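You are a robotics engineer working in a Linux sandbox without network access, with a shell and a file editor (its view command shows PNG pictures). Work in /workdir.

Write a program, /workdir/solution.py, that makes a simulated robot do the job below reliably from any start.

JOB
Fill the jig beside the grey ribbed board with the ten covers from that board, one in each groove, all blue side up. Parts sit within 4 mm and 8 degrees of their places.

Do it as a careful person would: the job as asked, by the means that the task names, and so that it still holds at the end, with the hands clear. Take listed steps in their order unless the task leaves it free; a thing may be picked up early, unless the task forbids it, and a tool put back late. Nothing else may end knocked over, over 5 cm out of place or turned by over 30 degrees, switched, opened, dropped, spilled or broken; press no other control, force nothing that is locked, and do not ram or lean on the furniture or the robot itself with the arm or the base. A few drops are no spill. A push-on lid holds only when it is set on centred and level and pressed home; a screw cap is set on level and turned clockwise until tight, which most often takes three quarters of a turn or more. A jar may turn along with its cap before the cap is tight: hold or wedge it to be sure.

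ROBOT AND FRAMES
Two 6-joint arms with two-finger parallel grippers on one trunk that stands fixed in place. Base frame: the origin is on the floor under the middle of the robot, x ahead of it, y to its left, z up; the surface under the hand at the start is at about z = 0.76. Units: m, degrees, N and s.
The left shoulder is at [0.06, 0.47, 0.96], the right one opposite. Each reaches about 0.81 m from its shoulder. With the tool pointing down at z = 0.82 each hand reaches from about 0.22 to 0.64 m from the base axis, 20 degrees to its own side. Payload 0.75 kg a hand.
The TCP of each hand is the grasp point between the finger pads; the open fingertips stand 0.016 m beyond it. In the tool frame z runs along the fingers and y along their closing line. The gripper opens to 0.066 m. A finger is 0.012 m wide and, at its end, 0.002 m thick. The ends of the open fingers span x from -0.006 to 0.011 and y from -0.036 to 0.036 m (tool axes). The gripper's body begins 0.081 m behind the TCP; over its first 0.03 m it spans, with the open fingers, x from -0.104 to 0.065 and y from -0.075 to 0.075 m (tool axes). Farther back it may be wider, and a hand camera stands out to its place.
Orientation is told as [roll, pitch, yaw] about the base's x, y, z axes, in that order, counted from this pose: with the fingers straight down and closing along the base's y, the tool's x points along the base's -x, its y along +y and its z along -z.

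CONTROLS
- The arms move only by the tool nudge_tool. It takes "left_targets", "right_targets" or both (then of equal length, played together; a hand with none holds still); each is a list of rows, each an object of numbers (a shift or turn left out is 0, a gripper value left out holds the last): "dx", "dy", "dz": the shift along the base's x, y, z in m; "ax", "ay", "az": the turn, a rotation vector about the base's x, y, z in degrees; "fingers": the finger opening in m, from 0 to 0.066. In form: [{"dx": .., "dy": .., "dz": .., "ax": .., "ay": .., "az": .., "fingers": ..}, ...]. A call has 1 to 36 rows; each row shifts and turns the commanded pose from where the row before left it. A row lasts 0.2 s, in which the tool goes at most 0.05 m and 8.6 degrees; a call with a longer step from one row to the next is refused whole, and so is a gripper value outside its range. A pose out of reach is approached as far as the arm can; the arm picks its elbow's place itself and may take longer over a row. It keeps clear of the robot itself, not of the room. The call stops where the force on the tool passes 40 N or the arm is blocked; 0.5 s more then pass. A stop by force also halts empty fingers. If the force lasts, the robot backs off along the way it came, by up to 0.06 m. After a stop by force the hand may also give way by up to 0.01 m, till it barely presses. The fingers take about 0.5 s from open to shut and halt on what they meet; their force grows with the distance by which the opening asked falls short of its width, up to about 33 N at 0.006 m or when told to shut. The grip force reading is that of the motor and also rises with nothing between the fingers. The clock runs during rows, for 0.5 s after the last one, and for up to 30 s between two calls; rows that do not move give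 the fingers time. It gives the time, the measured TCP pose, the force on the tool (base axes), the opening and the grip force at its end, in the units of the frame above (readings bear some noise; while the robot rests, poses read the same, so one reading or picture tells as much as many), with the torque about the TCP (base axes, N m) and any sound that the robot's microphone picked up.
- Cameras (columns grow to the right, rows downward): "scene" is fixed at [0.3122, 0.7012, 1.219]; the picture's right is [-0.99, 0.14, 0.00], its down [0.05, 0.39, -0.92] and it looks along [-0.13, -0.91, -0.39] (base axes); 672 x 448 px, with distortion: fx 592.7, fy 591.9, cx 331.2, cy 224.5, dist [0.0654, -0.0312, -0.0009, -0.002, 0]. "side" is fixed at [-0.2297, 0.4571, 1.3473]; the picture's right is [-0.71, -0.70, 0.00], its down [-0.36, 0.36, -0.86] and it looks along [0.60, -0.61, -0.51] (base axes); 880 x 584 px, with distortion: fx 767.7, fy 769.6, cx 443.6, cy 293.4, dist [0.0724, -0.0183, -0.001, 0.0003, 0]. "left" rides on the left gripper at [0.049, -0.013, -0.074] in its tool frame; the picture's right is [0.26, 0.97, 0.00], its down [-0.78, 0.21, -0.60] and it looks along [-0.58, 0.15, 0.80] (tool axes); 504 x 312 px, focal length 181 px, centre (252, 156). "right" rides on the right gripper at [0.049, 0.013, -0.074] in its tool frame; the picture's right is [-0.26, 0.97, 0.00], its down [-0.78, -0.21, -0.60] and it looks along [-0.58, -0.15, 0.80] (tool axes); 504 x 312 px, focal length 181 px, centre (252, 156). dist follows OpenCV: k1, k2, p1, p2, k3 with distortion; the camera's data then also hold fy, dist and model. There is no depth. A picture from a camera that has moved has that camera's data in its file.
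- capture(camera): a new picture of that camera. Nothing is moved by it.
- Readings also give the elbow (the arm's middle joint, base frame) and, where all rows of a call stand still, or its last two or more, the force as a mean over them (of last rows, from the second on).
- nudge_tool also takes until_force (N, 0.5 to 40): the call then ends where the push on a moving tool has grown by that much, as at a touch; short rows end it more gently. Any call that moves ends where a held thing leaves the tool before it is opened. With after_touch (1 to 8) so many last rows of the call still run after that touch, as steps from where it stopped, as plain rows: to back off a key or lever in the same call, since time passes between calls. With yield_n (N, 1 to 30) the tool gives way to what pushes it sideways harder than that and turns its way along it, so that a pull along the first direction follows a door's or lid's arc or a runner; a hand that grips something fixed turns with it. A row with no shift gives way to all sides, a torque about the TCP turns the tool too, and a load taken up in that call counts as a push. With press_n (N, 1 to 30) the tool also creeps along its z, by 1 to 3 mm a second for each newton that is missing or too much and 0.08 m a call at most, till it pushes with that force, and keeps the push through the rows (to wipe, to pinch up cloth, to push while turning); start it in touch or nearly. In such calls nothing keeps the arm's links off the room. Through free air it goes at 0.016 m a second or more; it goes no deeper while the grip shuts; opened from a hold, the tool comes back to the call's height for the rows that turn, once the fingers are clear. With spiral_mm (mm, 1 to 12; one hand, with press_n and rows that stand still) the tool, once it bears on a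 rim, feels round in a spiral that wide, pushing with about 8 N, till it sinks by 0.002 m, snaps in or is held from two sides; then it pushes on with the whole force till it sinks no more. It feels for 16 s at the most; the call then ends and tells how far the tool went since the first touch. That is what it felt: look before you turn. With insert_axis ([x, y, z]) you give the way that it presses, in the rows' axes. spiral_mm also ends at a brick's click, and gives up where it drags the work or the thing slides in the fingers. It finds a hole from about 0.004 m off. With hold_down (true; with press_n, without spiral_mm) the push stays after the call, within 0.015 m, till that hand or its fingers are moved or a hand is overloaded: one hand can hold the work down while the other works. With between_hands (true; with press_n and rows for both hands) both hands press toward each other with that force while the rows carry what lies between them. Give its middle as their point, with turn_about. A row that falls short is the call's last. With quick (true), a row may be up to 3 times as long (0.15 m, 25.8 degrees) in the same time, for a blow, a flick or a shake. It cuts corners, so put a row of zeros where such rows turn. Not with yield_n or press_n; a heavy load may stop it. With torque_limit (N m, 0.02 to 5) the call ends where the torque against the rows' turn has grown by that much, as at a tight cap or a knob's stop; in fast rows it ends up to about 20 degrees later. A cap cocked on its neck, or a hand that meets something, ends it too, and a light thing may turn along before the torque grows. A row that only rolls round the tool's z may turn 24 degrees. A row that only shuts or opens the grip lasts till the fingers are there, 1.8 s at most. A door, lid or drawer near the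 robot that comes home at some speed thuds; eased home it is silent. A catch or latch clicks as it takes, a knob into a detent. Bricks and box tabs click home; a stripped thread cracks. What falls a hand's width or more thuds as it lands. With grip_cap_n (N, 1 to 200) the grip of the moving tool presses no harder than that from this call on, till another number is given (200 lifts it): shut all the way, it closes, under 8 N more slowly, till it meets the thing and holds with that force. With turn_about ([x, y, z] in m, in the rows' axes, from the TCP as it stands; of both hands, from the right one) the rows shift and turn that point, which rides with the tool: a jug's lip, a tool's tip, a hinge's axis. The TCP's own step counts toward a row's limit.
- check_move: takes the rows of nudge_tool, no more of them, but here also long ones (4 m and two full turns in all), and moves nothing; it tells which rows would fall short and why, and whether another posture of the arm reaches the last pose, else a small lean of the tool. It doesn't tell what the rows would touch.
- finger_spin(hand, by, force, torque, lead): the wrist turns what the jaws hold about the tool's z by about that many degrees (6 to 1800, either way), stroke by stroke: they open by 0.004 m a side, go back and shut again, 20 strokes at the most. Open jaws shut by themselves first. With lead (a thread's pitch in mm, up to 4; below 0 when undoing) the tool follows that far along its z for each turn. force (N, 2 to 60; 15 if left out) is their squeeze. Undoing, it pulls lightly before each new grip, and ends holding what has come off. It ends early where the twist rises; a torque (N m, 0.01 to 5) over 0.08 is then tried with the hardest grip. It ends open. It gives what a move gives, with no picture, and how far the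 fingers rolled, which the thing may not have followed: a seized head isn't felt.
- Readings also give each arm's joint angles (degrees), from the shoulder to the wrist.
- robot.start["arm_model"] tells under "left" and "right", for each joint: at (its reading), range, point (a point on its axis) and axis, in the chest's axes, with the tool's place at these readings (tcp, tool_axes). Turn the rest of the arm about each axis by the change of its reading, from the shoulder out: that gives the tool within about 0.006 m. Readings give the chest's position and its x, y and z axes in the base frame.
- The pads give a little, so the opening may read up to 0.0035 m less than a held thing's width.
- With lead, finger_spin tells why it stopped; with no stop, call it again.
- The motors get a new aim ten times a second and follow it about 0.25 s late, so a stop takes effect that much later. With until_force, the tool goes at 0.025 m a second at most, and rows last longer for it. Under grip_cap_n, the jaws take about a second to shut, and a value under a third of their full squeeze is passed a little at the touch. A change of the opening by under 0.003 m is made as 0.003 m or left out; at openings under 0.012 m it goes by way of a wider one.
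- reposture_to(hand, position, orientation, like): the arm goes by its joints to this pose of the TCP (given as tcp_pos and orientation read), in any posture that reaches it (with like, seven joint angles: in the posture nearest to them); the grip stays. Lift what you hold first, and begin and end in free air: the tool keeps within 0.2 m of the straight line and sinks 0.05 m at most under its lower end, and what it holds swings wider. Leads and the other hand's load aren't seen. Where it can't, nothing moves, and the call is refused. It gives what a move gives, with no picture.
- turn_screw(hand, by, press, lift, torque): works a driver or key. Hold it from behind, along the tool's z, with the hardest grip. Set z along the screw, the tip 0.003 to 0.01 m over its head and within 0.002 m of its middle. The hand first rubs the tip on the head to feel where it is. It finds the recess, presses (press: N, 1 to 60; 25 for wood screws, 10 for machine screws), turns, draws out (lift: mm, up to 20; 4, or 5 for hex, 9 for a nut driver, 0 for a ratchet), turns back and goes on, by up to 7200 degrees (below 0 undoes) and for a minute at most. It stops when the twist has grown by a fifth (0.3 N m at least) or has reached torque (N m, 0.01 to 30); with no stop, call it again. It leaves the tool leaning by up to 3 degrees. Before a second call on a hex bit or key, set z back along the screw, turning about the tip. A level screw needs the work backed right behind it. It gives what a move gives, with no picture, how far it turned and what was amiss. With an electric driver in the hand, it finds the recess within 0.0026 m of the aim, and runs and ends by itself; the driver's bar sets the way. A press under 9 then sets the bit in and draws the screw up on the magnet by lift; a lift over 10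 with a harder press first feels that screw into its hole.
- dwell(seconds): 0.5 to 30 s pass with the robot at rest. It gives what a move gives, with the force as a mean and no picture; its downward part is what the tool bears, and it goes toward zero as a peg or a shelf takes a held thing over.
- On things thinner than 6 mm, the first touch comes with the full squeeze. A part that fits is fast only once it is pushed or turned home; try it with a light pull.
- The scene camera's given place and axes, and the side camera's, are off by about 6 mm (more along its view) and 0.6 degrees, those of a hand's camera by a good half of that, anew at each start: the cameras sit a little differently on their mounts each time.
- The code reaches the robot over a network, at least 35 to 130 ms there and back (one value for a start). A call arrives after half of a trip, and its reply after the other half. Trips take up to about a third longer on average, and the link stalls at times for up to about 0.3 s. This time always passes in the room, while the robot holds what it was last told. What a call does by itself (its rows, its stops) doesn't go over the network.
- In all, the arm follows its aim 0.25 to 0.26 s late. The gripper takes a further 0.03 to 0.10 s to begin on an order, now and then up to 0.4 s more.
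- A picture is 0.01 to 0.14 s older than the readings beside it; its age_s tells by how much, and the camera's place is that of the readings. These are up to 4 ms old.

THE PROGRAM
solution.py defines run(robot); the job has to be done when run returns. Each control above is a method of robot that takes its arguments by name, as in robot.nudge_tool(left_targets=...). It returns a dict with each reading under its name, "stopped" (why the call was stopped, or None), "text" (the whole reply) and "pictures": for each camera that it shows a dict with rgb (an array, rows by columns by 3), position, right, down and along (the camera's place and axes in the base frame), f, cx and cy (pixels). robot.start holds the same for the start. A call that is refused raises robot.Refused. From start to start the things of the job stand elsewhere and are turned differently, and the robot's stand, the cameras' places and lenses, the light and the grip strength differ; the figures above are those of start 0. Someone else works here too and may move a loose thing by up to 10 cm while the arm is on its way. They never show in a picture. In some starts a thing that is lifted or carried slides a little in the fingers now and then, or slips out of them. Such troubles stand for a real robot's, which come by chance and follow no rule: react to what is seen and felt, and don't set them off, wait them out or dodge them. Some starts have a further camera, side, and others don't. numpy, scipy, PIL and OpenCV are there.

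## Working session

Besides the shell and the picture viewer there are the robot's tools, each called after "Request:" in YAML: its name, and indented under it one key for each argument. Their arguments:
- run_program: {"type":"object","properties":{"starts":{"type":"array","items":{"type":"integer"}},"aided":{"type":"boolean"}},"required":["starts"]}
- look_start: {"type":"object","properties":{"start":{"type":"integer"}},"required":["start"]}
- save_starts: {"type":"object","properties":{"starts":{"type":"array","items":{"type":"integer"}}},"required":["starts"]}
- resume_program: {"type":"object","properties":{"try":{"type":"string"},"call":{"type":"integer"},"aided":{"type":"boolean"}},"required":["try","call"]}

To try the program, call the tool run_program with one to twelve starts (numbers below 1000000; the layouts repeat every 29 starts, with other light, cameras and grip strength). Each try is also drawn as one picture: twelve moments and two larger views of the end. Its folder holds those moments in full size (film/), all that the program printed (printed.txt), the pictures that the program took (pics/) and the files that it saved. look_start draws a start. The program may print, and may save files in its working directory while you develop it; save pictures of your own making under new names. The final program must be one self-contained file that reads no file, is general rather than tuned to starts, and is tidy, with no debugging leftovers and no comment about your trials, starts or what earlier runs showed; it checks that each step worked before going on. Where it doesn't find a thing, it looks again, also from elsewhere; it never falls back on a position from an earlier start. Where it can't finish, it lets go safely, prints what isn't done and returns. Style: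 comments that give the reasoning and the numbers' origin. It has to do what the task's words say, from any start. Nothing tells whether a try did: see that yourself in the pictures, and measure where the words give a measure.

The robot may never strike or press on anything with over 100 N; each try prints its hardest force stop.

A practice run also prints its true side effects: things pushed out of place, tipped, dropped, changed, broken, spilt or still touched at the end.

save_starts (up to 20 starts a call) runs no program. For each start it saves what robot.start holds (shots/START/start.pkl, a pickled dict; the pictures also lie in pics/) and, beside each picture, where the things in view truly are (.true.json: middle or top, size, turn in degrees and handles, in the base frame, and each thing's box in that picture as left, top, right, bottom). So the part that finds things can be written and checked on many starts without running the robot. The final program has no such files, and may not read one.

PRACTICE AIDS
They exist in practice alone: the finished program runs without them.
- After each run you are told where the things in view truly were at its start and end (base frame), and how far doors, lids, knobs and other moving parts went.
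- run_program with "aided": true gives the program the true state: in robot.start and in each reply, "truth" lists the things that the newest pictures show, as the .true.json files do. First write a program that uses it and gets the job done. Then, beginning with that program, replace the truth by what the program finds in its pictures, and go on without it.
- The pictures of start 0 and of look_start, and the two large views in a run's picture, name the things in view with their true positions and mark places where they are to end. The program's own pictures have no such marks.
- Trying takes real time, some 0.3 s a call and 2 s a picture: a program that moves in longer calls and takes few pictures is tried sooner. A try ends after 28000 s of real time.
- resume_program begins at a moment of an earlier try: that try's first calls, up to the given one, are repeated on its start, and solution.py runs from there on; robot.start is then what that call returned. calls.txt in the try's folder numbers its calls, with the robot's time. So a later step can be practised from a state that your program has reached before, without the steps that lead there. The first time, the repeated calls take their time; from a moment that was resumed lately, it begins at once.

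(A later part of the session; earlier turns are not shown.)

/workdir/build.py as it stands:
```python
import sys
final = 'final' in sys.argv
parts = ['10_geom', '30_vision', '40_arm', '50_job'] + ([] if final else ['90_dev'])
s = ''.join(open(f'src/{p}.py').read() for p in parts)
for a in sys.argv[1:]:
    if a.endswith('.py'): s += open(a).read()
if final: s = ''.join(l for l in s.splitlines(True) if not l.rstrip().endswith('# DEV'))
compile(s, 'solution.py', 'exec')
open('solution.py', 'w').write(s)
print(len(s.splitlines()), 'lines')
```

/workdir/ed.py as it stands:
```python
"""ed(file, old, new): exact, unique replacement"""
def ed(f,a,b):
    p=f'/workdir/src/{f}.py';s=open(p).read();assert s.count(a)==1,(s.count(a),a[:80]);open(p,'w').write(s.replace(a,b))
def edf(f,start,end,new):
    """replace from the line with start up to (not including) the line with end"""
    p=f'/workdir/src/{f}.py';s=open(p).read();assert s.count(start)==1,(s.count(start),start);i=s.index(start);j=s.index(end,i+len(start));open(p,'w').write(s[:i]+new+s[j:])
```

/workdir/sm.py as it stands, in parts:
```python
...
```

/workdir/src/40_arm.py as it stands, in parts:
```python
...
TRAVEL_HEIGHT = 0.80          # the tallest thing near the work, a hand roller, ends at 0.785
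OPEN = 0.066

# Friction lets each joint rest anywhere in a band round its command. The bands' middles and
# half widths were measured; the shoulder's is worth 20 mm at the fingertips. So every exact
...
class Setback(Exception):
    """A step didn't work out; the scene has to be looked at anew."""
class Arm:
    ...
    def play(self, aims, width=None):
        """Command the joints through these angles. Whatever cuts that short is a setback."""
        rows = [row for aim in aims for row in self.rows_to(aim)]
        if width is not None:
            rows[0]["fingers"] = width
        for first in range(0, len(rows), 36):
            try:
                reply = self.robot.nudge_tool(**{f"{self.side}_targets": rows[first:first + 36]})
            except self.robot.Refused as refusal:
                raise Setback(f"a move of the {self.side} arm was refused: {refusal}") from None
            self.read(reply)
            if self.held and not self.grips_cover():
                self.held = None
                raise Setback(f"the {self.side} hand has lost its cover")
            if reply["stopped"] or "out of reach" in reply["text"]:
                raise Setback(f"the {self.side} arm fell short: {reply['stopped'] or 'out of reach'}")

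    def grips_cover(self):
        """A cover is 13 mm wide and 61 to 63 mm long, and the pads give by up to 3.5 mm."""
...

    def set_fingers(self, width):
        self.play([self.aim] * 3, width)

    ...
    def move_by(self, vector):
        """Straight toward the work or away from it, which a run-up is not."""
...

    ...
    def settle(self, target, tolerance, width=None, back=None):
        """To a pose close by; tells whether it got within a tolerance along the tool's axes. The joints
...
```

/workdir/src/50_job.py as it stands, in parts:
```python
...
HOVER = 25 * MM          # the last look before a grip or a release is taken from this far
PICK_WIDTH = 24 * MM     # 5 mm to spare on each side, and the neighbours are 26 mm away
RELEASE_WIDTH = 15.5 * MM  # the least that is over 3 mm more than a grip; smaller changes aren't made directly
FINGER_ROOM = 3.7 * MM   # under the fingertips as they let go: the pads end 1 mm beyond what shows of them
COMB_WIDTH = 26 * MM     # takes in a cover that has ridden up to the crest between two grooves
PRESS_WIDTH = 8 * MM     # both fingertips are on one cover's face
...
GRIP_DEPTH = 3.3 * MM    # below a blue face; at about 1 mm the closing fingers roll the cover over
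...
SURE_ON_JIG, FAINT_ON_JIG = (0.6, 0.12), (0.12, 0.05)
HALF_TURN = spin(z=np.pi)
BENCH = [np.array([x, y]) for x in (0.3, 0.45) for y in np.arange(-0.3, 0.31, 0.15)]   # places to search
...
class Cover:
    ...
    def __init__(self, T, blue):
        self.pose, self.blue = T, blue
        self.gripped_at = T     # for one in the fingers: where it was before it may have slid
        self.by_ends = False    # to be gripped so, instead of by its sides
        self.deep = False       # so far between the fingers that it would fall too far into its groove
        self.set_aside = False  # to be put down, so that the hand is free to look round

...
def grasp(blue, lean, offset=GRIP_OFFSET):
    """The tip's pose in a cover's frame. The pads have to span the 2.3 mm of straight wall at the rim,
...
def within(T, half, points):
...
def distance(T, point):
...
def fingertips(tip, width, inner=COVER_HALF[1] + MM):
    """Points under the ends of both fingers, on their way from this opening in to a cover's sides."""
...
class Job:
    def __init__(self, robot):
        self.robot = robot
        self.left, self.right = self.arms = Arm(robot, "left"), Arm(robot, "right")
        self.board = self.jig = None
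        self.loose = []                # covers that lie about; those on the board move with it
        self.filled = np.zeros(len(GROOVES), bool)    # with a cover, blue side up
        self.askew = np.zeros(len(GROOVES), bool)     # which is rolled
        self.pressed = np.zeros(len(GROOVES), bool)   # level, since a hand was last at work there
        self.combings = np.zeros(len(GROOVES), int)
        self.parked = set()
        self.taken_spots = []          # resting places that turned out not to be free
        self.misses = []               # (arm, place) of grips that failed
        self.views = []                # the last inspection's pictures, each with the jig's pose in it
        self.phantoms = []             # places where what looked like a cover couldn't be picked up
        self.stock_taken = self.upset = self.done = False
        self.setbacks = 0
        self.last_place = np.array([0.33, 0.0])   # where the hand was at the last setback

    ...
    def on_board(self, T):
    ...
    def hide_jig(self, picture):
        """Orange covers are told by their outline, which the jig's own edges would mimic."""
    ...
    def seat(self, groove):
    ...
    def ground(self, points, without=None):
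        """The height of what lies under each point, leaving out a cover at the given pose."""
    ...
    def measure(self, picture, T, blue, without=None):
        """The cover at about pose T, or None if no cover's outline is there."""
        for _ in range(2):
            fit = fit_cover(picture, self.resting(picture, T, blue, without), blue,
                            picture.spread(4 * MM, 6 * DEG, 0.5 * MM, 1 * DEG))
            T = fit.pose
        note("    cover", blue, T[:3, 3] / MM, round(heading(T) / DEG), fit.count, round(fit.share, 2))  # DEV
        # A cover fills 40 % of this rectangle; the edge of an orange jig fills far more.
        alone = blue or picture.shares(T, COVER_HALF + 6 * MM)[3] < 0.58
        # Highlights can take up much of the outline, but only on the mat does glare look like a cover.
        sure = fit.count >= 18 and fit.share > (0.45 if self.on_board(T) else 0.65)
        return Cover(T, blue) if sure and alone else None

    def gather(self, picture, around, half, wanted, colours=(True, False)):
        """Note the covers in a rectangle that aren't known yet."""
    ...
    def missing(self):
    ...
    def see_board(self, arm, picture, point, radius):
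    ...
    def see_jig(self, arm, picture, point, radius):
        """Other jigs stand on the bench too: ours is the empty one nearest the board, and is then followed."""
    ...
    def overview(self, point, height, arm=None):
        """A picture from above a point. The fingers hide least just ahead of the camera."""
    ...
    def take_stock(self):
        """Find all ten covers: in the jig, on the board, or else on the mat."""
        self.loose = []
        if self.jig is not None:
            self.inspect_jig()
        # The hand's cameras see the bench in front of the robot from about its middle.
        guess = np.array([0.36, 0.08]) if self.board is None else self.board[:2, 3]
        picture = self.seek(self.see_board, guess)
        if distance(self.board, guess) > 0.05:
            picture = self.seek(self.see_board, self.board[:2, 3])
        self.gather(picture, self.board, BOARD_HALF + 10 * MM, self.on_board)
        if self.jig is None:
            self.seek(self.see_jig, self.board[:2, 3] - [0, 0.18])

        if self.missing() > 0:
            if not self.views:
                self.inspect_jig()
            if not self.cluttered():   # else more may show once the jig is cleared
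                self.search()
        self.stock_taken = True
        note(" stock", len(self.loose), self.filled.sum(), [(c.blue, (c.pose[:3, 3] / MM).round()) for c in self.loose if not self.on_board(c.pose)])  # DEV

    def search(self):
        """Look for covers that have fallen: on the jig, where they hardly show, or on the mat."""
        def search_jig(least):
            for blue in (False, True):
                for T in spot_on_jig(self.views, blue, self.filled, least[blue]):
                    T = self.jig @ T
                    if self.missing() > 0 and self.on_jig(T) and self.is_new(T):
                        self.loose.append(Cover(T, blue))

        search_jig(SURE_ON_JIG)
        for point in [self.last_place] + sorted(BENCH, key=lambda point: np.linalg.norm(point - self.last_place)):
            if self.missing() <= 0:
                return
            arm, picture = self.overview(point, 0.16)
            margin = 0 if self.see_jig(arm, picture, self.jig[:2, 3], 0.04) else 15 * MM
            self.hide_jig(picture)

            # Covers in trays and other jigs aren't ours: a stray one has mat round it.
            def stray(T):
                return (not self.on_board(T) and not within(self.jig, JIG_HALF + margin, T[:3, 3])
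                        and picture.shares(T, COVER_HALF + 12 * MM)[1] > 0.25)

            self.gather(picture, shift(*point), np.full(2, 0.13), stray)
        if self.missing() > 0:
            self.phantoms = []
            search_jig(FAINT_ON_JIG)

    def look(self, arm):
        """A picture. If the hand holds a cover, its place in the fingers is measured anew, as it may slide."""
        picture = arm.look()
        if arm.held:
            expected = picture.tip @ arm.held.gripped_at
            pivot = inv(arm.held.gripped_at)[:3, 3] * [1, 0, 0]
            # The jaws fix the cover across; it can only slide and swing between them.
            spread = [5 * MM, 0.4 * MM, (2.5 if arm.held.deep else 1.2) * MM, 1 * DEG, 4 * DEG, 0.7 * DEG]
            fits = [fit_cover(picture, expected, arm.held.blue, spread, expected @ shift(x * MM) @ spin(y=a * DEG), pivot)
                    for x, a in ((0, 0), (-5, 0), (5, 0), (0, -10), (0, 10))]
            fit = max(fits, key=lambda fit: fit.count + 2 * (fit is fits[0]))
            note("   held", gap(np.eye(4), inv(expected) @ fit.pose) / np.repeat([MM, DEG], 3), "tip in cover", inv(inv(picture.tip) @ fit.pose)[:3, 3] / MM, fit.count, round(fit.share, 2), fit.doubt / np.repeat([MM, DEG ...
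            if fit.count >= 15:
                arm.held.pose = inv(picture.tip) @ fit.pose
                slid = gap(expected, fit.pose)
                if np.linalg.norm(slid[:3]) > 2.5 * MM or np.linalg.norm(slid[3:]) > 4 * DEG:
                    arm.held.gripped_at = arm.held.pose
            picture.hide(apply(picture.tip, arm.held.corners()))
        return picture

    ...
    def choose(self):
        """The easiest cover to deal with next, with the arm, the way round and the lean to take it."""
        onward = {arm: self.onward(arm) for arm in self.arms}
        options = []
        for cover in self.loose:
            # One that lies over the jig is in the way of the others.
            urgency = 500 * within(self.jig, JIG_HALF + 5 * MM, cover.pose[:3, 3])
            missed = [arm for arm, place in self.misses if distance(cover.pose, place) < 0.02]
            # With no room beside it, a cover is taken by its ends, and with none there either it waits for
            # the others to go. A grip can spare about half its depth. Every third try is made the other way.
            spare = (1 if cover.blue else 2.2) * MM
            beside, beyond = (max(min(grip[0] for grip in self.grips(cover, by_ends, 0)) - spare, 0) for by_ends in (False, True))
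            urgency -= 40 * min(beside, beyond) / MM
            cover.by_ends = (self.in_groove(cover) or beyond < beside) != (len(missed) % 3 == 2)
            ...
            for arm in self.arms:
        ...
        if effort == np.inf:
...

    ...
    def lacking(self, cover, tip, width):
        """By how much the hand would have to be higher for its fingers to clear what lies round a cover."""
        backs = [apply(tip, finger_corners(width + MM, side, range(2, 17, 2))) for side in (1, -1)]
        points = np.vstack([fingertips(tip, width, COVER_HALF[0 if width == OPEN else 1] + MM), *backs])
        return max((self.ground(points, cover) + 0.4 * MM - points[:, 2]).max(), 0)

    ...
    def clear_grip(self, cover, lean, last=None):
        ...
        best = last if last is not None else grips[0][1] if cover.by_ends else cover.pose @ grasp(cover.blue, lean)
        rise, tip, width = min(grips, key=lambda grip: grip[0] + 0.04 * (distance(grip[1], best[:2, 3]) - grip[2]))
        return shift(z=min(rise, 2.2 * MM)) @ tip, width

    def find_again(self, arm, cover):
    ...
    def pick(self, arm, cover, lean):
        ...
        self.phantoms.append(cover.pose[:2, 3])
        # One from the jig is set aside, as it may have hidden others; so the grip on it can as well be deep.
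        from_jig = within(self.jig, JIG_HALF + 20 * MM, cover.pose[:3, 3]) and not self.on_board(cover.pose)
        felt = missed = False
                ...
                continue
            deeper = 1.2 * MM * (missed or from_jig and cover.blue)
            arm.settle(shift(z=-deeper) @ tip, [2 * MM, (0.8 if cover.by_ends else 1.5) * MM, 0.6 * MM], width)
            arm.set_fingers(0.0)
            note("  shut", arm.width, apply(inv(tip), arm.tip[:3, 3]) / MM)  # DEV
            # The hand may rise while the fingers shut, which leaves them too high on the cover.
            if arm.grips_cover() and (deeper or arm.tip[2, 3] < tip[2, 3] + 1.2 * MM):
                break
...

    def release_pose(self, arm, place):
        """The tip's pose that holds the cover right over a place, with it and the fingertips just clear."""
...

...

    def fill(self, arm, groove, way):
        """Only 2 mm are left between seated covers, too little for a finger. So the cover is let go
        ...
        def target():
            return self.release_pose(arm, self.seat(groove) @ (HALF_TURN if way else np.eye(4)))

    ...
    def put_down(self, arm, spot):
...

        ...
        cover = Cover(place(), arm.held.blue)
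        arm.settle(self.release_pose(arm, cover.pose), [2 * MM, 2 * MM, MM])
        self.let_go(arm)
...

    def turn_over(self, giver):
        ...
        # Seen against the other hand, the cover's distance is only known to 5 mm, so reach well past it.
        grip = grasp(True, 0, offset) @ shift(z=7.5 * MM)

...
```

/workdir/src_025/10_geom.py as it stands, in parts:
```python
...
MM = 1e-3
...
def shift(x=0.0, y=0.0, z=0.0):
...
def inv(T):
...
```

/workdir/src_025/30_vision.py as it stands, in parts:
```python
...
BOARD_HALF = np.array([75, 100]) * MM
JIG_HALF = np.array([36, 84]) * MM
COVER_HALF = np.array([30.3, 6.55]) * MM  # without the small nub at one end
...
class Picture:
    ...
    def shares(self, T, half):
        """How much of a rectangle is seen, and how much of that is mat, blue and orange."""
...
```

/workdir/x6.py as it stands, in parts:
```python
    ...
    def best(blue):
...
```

```bash
cd /workdir && python3 - <<'E'
from ed import *
# gentle grip, covers on edge
ed('40_arm','OPEN = 0.066\n','''OPEN = 0.066
GRIP_FORCE = 10               # N; a cover weighs a few grams, and one that slips from a hard grip is flung far
''')
ed('40_arm','''reply = self.robot.nudge_tool(**{f"{self.side}_targets": rows[first:first + 36]})''','''reply = self.robot.nudge_tool(**{f"{self.side}_targets": rows[first:first + 36]}, grip_cap_n=GRIP_FORCE)''')
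ed('40_arm','''            if self.held and not self.grips_cover():
                self.held = None
                raise Setback(f"the {self.side} hand has lost its cover")
''','''            if self.held:
                self.check_hold()
''')
ed('40_arm','''    def set_fingers(self, width):''','''    def check_hold(self):
        """A cover that slips may also roll on edge between the fingers, and is then still held by its faces."""
        if self.width < 1.2 * MM:
            self.held = None
            raise Setback(f"the {self.side} hand has lost its cover")
        if not (self.grips_cover() or self.held.on_edge):
            self.held.on_edge = True
            self.held.pose = self.held.pose @ shift(z=-8 * MM)   # it now stands out by up to that much more
            raise Setback(f"the cover has rolled on edge in the {self.side} hand")

    def set_fingers(self, width):''')
ed('50_job','''        self.set_aside = False  # to be put down''','''        self.on_edge = False    # rolled by a quarter turn in the fingers
        self.set_aside = False  # to be put down''')
ed('50_job','''        picture = arm.look()
        if arm.held:
            expected''','''        picture = arm.look()
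        if arm.held and not arm.held.on_edge:
            expected''')
ed('50_job','''                    arm.held.gripped_at = arm.held.pose
            picture.hide''','''                    arm.held.gripped_at = arm.held.pose
        if arm.held:
            picture.hide''')
edf('50_job','    def release_pose(self, arm, place):','    def fill(self, arm, groove, way):','''    def release_pose(self, arm, place, room):
        """The tip's pose that holds the cover right over a place, just clear and with room under the fingertips."""
        tip = place @ inv(arm.held.pose)
        points = fingertips(tip, RELEASE_WIDTH)
        return shift(z=max((self.ground(points) + room - points[:, 2]).max(), MM)) @ tip

    def let_go(self, arm):
        width = OPEN if arm.width > RELEASE_WIDTH else PICK_WIDTH if arm.held.on_edge else RELEASE_WIDTH
        arm.held, self.last_place = None, arm.tip[:2, 3]
        arm.set_fingers(width)
        arm.move_by([0, 0, HOVER])

''')
ed('50_job','self.release_pose(arm, self.seat(groove) @ (HALF_TURN if way else np.eye(4)))','self.release_pose(arm, self.seat(groove) @ (HALF_TURN if way else np.eye(4)), FINGER_ROOM)')
ed('50_job','arm.settle(self.release_pose(arm, cover.pose), [2 * MM, 2 * MM, MM])','arm.settle(self.release_pose(arm, cover.pose, 2 * MM), [2 * MM, 2 * MM, MM])')
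ed('50_job','''FINGER_ROOM = 3.7 * MM   # under the fingertips as they let go: the pads end 1 mm beyond what shows of them
''','''FINGER_ROOM = 3.7 * MM   # over seated covers, which flip out if an edge is touched: 1 mm of pad, 2.5 mm of error
''')
ed('50_job','# where the hand was at the last setback','# where a hand last let go or had a setback')
# depth of grips
ed('50_job','''        """By how much the hand would have to be higher for its fingers to clear what lies round a cover."""''','''        """By how much the hand would have to be higher, or may be lower, for its fingers to clear what lies round a cover."""''')
ed('50_job','return max((self.ground(points, cover) + 0.4 * MM - points[:, 2]).max(), 0)','return (self.ground(points, cover) + 0.4 * MM - points[:, 2]).max()')
ed('50_job','''        rise, tip, width = min(grips, key=lambda grip: grip[0] + 0.04 * (distance(grip[1], best[:2, 3]) - grip[2]))
        return shift(z=min(rise, 2.2 * MM)) @ tip, width
''','''        rise, tip, width = min(grips, key=lambda grip: max(grip[0], 0) + 0.04 * (distance(grip[1], best[:2, 3]) - grip[2]))
        # A deep grip is safer against slips, and an orange cover isn't let fall into a groove from it.
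        return shift(z=np.clip(rise + 2 * MM * (rise < 0), 0 if cover.blue else -2.8 * MM, max(min(rise, 2.2 * MM), 0))) @ tip, width
''')
ed('50_job','''        # One from the jig is set aside, as it may have hidden others; so the grip on it can as well be deep.
''','''        # One from the jig is set aside, as it may have hidden others.
''')
ed('50_job','''            deeper = 1.2 * MM * (missed or from_jig and cover.blue)
            arm.settle(shift(z=-deeper) @ tip, [2 * MM, (0.8 if cover.by_ends else 1.5) * MM, 0.6 * MM], width)
''','''            # The finger that touches first rolls a blue cover on its belly, by 15 degrees for each millimetre.
            across = (0.8 if cover.blue or cover.by_ends else 1.5) * MM
            arm.settle(shift(z=-1.2 * MM * missed) @ tip, [2 * MM, across, 0.6 * MM], width)
''')
ed('50_job','if arm.grips_cover() and (deeper or arm.tip[2, 3] < tip[2, 3] + 1.2 * MM):','if arm.grips_cover() and (missed or arm.tip[2, 3] < tip[2, 3] + 1.8 * MM):')
ed('50_job','grip = grasp(True, 0, offset) @ shift(z=7.5 * MM)','grip = grasp(True, 0, offset) @ shift(z=10 * MM - GRIP_DEPTH)')
# touching covers on the board
ed('50_job','''        alone = blue or picture.shares(T, COVER_HALF + 6 * MM)[3] < 0.58
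''','''        alone = blue or within(self.board, BOARD_HALF, T[:3, 3]) or picture.shares(T, COVER_HALF + 6 * MM)[3] < 0.58
''')
E
grep -n "rise" src/50_job.py
```

```text
478:        rise, tip, width = min(grips, key=lambda grip: max(grip[0], 0) + 0.04 * (distance(grip[1], best[:2, 3]) - grip[2]))
480:        return shift(z=np.clip(rise + 2 * MM * (rise < 0), 0 if cover.blue else -2.8 * MM, max(min(rise, 2.2 * MM), 0))) @ tip, width
553:            # The hand may rise while the fingers shut, which leaves them too high on the cover.
```

```bash
cd /workdir && python3 - <<'E'
from ed import *
ed('50_job','return shift(z=np.clip(rise + 2 * MM * (rise < 0), 0 if cover.blue else -2.8 * MM, max(min(rise, 2.2 * MM), 0))) @ tip, width','return shift(z=np.clip(rise, 0 if cover.blue else -2.8 * MM, 2.2 * MM)) @ tip, width')
ed('50_job','arm.tip[2, 3] < tip[2, 3] + 1.8 * MM):','arm.tip[2, 3] < tip[2, 3] + (1.8 if cover.blue else 3.5) * MM):')
ed('50_job','''            spare = (1 if cover.blue else 2.2) * MM''','''            spare = (1.6 if cover.blue else 2.2) * MM''')
# the search also takes in the board, and each search looks from other places
edf('50_job','''        search_jig(SURE_ON_JIG)
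''','''        if self.missing() > 0:
            self.phantoms = []''','''        search_jig(SURE_ON_JIG)
        # Glare and the fingers hide other things from another place, so no two searches are alike.
        aside = 0.04 * np.array([np.sin(2.4 * self.searches), 0.0]) + 0.06 * np.array([0.0, np.sin(1.7 * self.searches)])
        self.searches += 1
        for point in [self.last_place] + sorted(BENCH, key=lambda point: np.linalg.norm(point - self.last_place)):
            if self.missing() <= 0:
                return
            arm, picture = self.overview(point + aside, 0.16)
            if distance(self.board, point) < 0.15 and self.see_board(arm, picture, self.board[:2, 3], 0.04):
                self.gather(picture, self.board, BOARD_HALF + 10 * MM, self.on_board)
            margin = 0 if self.see_jig(arm, picture, self.jig[:2, 3], 0.04) else 15 * MM
            self.hide_jig(picture)

            # Covers in trays and other jigs aren't ours: a stray one has mat round it.
            def stray(T):
                return (not self.on_board(T) and not within(self.jig, JIG_HALF + margin, T[:3, 3])
                        and picture.shares(T, COVER_HALF + 12 * MM)[1] > 0.25)

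            self.gather(picture, shift(*point), np.full(2, 0.13), stray)
''')
ed('50_job','''        aside = 0.04 * np.array([np.sin(2.4 * self.searches), 0.0]) + 0.06 * np.array([0.0, np.sin(1.7 * self.searches)])
''','''        aside = [0.04, 0.06] * np.sin(np.array([2.4, 1.7]) * self.searches)
''')
ed('50_job','        self.setbacks = 0\n','        self.setbacks = self.searches = 0\n')
E
python3 build.py
```

```text
1683 lines
```

Request:
run_program:
  starts: [16,42,14]
  aided: true

```text
start 16: the program ran to its end; ended at 3427 s after 1235 calls; force stops 0; side effects: none; picture: runs/029_start16/film.png
truly, at the start (base frame, m): grooved jig number eight middle [0.351, -0.101, 0.768], turned -175.0 degrees; moulded cover middle [0.322, 0.153, 0.773], turned -89.0 degrees; moulded cover middle [0.319, 0.078, 0.773], turned -88.0 degrees; moulded cover middle [0.361, 0.151, 0.773], turned -95.0 degrees; moulded cover middle [0.358, 0.075, 0.773], turned -91.0 degrees; moulded cover middle [0.4, 0.151, 0.773], turned -91.0 degrees; moulded cover middle [0.396, 0.072, 0.773], turned -88.0 degrees; moulded cover middle [0.439, 0.149, 0.773], turned -94.0 degrees; moulded cover middle [0.435, 0.07, 0.773], turned -86.0 degrees; moulded cover middle [0.478, 0.145, 0.773], turned -99.0 degrees; moulded cover middle [0.474, 0.068, 0.773], turned -98.0 degrees; ribbed board middle [0.398, 0.112, 0.765], turned -93.0 degrees; roller wheel middle [0.56, 0.05, 0.775], turned to 0.4 degrees (shut 0.0, open 360.0); hand roller middle [0.56, 0.112, 0.772], turned -90.0 degrees; press lever middle [0.659, -0.17, 1.078], turned to -0.0 degrees (shut 0.0, open 80.0); press ram middle [0.67, -0.13, 0.875], slid to 0.0 (shut 0.0, open 0.028)
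truly, at the end (base frame, m): grooved jig number eight middle [0.351, -0.101, 0.768], turned -175.0 degrees; moulded cover middle [0.35, -0.079, 0.776], turned -175.0 degrees; moulded cover middle [0.358, -0.167, 0.776], turned -176.0 degrees; moulded cover middle [0.345, -0.034, 0.776], turned 5.0 degrees; moulded cover middle [0.35, -0.065, 0.777], turned 5.0 degrees; moulded cover middle [0.349, -0.048, 0.776], turned 5.0 degrees; moulded cover middle [0.356, -0.152, 0.776], turned -176.0 degrees; moulded cover middle [0.35, -0.093, 0.776], turned -175.0 degrees; moulded cover middle [0.352, -0.122, 0.776], turned -175.0 degrees; moulded cover middle [0.354, -0.137, 0.776], turned 4.0 degrees; moulded cover middle [0.353, -0.108, 0.776], turned -176.0 degrees; plastic cover middle [0.548, 0.33, 0.776], turned -90.0 degrees; plastic cover middle [0.563, 0.331, 0.776], turned -90.0 degrees; plastic cover middle [0.549, 0.494, 0.776], turned -94.0 degrees; plastic cover middle [0.578, 0.33, 0.776], turned -90.0 degrees; plastic cover middle [0.563, 0.492, 0.776], turned -94.0 degrees
truly, parts that move: roller wheel turns from 0 (shut) to 360 (open) degrees: 0.4 at the start, 0.4 to 0.4 on the way, 0.4 at the end; press lever turns from 0 (shut) to 80 (open) degrees: -0 at the start, -0 to -0 on the way, -0 at the end; press ram slides from 0 (shut) to 28 (open) mm: 0 at the start, 0 to 0 on the way, 0 at the end; clear key slides from 0 (shut) to 2 (open) mm: -0 at the start, -0 to -0 on the way, -0 at the end; plus-one key slides from 0 (shut) to 2 (open) mm: -0 at the start, -0 to -0 on the way, -0 at the end

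start 42: the program ran to its end; ended at 4725 s after 1780 calls; force stops 1, the hardest at 40 N; side effects: none; picture: runs/029_start42/film.png
truly, at the start (base frame, m): grooved jig number eight middle [0.32, -0.14, 0.768], turned -96.0 degrees; moulded cover middle [0.274, 0.136, 0.773], turned -80.0 degrees; moulded cover middle [0.282, 0.062, 0.773], turned -79.0 degrees; moulded cover middle [0.312, 0.141, 0.773], turned -85.0 degrees; moulded cover middle [0.321, 0.065, 0.773], turned -82.0 degrees; moulded cover middle [0.351, 0.148, 0.773], turned -82.0 degrees; moulded cover middle [0.36, 0.069, 0.773], turned -78.0 degrees; moulded cover middle [0.39, 0.152, 0.773], turned -84.0 degrees; moulded cover middle [0.399, 0.074, 0.773], turned -77.0 degrees; moulded cover middle [0.429, 0.154, 0.773], turned -90.0 degrees; moulded cover middle [0.438, 0.078, 0.773], turned -88.0 degrees; press lever middle [0.609, -0.22, 1.078], turned to -0.0 degrees (shut 0.0, open 80.0); ribbed board middle [0.356, 0.108, 0.765], turned -83.0 degrees; press ram middle [0.62, -0.18, 0.875], slid to 0.0 (shut 0.0, open 0.028); hand roller middle [0.51, 0.063, 0.772], turned -90.0 degrees; roller wheel middle [0.51, 0.0, 0.775], turned to 0.4 degrees (shut 0.0, open 360.0)
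truly, at the end (base frame, m): grooved jig number eight middle [0.319, -0.14, 0.768], turned -96.0 degrees; moulded cover middle [0.282, -0.137, 0.776], turned -96.0 degrees; moulded cover middle [0.253, -0.134, 0.776], turned -96.0 degrees; moulded cover middle [0.316, 0.021, 0.764], turned 13.0 degrees; moulded cover middle [0.356, -0.145, 0.776], turned 84.0 degrees; moulded cover middle [0.312, -0.142, 0.776], turned -96.0 degrees; moulded cover middle [0.267, -0.134, 0.776], turned -96.0 degrees; moulded cover middle [0.341, -0.129, 0.778], turned -94.0 degrees; moulded cover middle [0.297, -0.139, 0.776], turned -97.0 degrees; moulded cover middle [0.371, -0.146, 0.776], turned 84.0 degrees; moulded cover middle [0.327, -0.144, 0.776], turned 84.0 degrees; plastic cover middle [0.499, 0.444, 0.776], turned -94.0 degrees; plastic cover middle [0.513, 0.442, 0.776], turned -94.0 degrees; plastic cover middle [0.498, 0.28, 0.776], turned -90.0 degrees; press lever middle [0.609, -0.22, 1.078], turned to -0.0 degrees (shut 0.0, open 80.0); plastic cover middle [0.528, 0.441, 0.776], turned -94.0 degrees
truly, parts that move: press lever turns from 0 (shut) to 80 (open) degrees: -0 at the start, -0 to -0 on the way, -0 at the end; press ram slides from 0 (shut) to 28 (open) mm: 0 at the start, 0 to 0 on the way, 0 at the end; roller wheel turns from 0 (shut) to 360 (open) degrees: 0.4 at the start, 0.4 to 0.4 on the way, 0.4 at the end; clear key slides from 0 (shut) to 2 (open) mm: -0 at the start, -0 to -0 on the way, -0 at the end; plus-one key slides from 0 (shut) to 2 (open) mm: -0 at the start, -0 to -0 on the way, -0 at the end

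start 14: the program ran to its end; ended at 1546 s after 622 calls; force stops 0; side effects: none; picture: runs/029_start14/film.png
truly, at the start (base frame, m): grooved jig number eight middle [0.318, -0.134, 0.768], turned 106.0 degrees; moulded cover middle [0.265, 0.142, 0.773], turned -89.0 degrees; moulded cover middle [0.261, 0.067, 0.773], turned -88.0 degrees; moulded cover middle [0.304, 0.14, 0.773], turned -95.0 degrees; moulded cover middle [0.3, 0.064, 0.773], turned -92.0 degrees; moulded cover middle [0.343, 0.141, 0.773], turned -91.0 degrees; moulded cover middle [0.339, 0.061, 0.773], turned -88.0 degrees; moulded cover middle [0.382, 0.139, 0.773], turned -94.0 degrees; moulded cover middle [0.378, 0.06, 0.773], turned -86.0 degrees; moulded cover middle [0.421, 0.134, 0.773], turned -99.0 degrees; moulded cover middle [0.417, 0.057, 0.773], turned -98.0 degrees; ribbed board middle [0.341, 0.101, 0.765], turned -93.0 degrees; hand roller middle [0.51, 0.063, 0.772], turned -90.0 degrees; plastic cover middle [0.498, 0.28, 0.776], turned -90.0 degrees; plastic cover middle [0.513, 0.281, 0.776], turned -90.0 degrees; plastic cover middle [0.528, 0.281, 0.776], turned -90.0 degrees
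truly, at the end (base frame, m): grooved jig number eight middle [0.32, -0.143, 0.768], turned 99.0 degrees; moulded cover middle [0.312, -0.144, 0.776], turned -81.0 degrees; moulded cover middle [0.254, -0.154, 0.776], turned -81.0 degrees; moulded cover middle [0.328, -0.142, 0.776], turned -81.0 degrees; moulded cover middle [0.386, -0.131, 0.776], turned 99.0 degrees; moulded cover middle [0.342, -0.14, 0.776], turned -81.0 degrees; moulded cover middle [0.269, -0.15, 0.776], turned -81.0 degrees; moulded cover middle [0.37, -0.132, 0.776], turned 99.0 degrees; moulded cover middle [0.284, -0.149, 0.776], turned -81.0 degrees; moulded cover middle [0.357, -0.136, 0.776], turned -81.0 degrees; moulded cover middle [0.298, -0.146, 0.776], turned -81.0 degrees; plastic cover middle [0.499, 0.444, 0.776], turned -94.0 degrees; plastic cover middle [0.513, 0.442, 0.776], turned -94.0 degrees; plastic cover middle [0.498, 0.28, 0.776], turned -90.0 degrees; press lever middle [0.609, -0.22, 1.078], turned to -0.0 degrees (shut 0.0, open 80.0); plastic cover middle [0.528, 0.441, 0.776], turned -94.0 degrees
truly, parts that move: roller wheel turns from 0 (shut) to 360 (open) degrees: 0.4 at the start, 0.4 to 0.4 on the way, 0.4 at the end; press lever turns from 0 (shut) to 80 (open) degrees: -0 at the start, -0 to -0 on the way, -0 at the end; clear key slides from 0 (shut) to 2 (open) mm: -0 at the start, -0 to -0 on the way, -0 at the end; plus-one key slides from 0 (shut) to 2 (open) mm: -0 at the start, -0 to -0 on the way, -0 at the end; press ram slides from 0 (shut) to 28 (open) mm: 0 at the start, 0 to 0 on the way, 0 at the end
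```

```bash
cd /workdir; ls; ls -d */ | head -100; python3 sm.py 029
```

```text
a1.py
a2.py
a3.py
a4.py
a5.py
a6.py
b1.py
b10.py
b2.pkl
b2.py
b3.py
b4.py
b5.py
b6.pkl
b6.py
b7.py
b8.py
b9.py
base.py
build.py
c2.py
crop.py
d1.py
d2.py
d3.py
ds
ds1.txt
ds2.txt
dv.py
e1.py
e2.py
e3.py
e4.py
e5.py
ed.py
f1.py
g1.py
g1_015_start1.pkl
g1_015_start5.pkl
g2.py
g3.py
h1.py
inj.py
jigset.pkl
k1.py
k2.py
k3.py
k4.py
k5.py
k6.py
k7.py
k8.py
k9.py
kin.py
ld.py
lg.py
m1.py
m10.py
m11.py
m12.py
m13.py
m14.py
m15.py
m16.py
m17.py
m18.py
m19.py
m2.py
m20.py
m21.py
m22.py
m23.py
m24.py
m25.py
m26.py
m27.py
m3.py
m4.py
m5.py
m6.py
m7.py
m8.py
m9.py
mont.py
pics
plot.py
pv.py
rect.py
resume.py
rolls.npy
runs
shots
sm.py
solution.py
src
src_015
src_019
src_023
src_025
start0
tab.py
th.py
tj.py
tr.py
truth.py
v
vis0.py
vis1.py
vis2.py
x1.py
x10.py
x11.py
x12.py
x13.py
x14.py
x2.py
x3.py
x4.py
x5.py
x6.py
x8.py
x9.py
xr.py
ds/
pics/
runs/
shots/
src/
src_015/
src_019/
src_023/
src_025/
start0/
v/
== 029_start14 622 calls 170 pics 10 max x 3.0 z 8.0 tilt 0.0
   83 Setback: the right hand has lost its cover.
   259 Setback: the right hand has lost its cover.
   364 Setback: the right hand has lost its cover.
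   387 Setback: the right hand has lost its cover.
   410 Setback: a cover isn't where it was.
   431 Setback: a pose is out of the left arm's reach.
   453 Setback: the cover has rolled on edge in the right hand.
   552 Setback: the right arm fell short: stopped in row 4 (right hand): the held thing left the tool; the commanded pose is now the measured one.
   567 [567] press 6 True
   621 All ten covers lie in the jig, blue side up.
   621 cpu 62.206595918
== 029_start16 1235 calls 337 pics 10 max x 2.6 z 9.0 tilt 166.0
   17 Setback: the left hand has lost its cover.
   50 Setback: a cover isn't where it was.
   185 Setback: the right hand has lost its cover.
   240 Setback: a cover isn't where it was.
   402 Setback: the right hand has lost its cover.
   513 Setback: a cover isn't where it was.
   550 Setback: the cover has rolled on edge in the left hand.
   550 Setback: the left hand has lost its cover.
   602 Setback: a cover isn't where it was.
   623 Setback: a cover isn't where it was.
   646 Setback: a cover isn't where it was.
   678 Setback: a cover isn't where it was.
   699 Setback: a cover isn't where it was.
   773 Setback: the right hand has lost its cover.
   795 Setback: a cover isn't where it was.
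   848 Setback: a cover isn't where it was.
   895 Setback: a cover isn't where it was.
   931 Setback: the left arm fell short: stopped in row 4 (left hand): the held thing left the tool; the commanded pose is now the measured one.
   973 Setback: the right hand has lost its cover.
   995 Setback: the cover has rolled on edge in the right hand.
   995 Setback: the right hand has lost its cover.
   1030 Setback: the fingers don't close on a cover.
   1082 Setback: a cover isn't where it was.
   1103 Setback: a cover isn't where it was.
   1124 Setback: a cover isn't where it was.
   1145 Setback: a cover isn't where it was.
   1166 Setback: a cover isn't where it was.
   1187 Setback: a cover isn't where it was.
   1208 Setback: a cover isn't where it was.
   1229 Setback: a cover isn't where it was.
   1229 Not done: groove 8 has no cover with its blue side up.
   1229 cpu 158.036529616
== 029_start42 1780 calls 557 pics 9 max x 13.2 z 10.0 tilt 176.0
   85 Setback: the right hand has lost its cover.
   175 Setback: the cover has rolled on edge in the right hand.
   175 Setback: the right hand has lost its cover.
   216 Setback: the fingers don't close on a cover.
   256 [256] press 5 True
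   306 Setback: the right hand has lost its cover.
   510 Setback: a cover isn't where it was.
   536 [536] press 3 True
   552 [552] press 3 True
   570 [570] press 3 True
   588 [588] press 4 True
   596 Setback: the right arm fell short: stopped in row 4 (right hand): the held thing left the tool; the commanded pose is now the measured one.
   637 [637] press 2 True
   654 [654] press 5 True
   677 Setback: a cover isn't where it was.
   712 Setback: a cover isn't where it was.
   740 Setback: a cover isn't where it was.
   761 Setback: a cover isn't where it was.
   792 Setback: a cover isn't where it was.
   820 Setback: the board isn't where it was.
   912 Setback: a cover may not lie level in its groove.
   950 [950] press 2 True
   969 [969] press 2 True
   987 [987] press 4 True
   1005 [1005] press 5 True
   1028 Setback: a cover isn't where it was.
   1119 Setback: a cover isn't where it was.
   1199 Setback: a cover isn't where it was.
   1227 Setback: the right arm fell short: stopped in row 3 (right hand): the force on the tool passed its limit at 40 N (the readings are from after the stop
   1279 Setback: the fingers don't close on a cover.
   1333 Setback: the cover has rolled on edge in the right hand.
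   1333 Setback: the right hand has lost its cover.
   1398 Setback: the left hand has lost its cover.
   1462 Setback: the hand doesn't get above the cover.
   1506 Setback: the board isn't where it was.
   1565 Setback: the cover has rolled on edge in the left hand.
   1587 [1587] press 1 True
   1606 [1606] press 4 True
   1637 Setback: the right hand has lost its cover.
   1679 Setback: the board isn't where it was.
   1718 Setback: the board isn't where it was.
   1744 Setback: the board isn't where it was.
   1773 Setback: a cover isn't where it was.
   1773 Not done: groove 1 has no cover with its blue side up; groove 4 has no cover with its blue side up.
   1773 cpu 266.652853448
```

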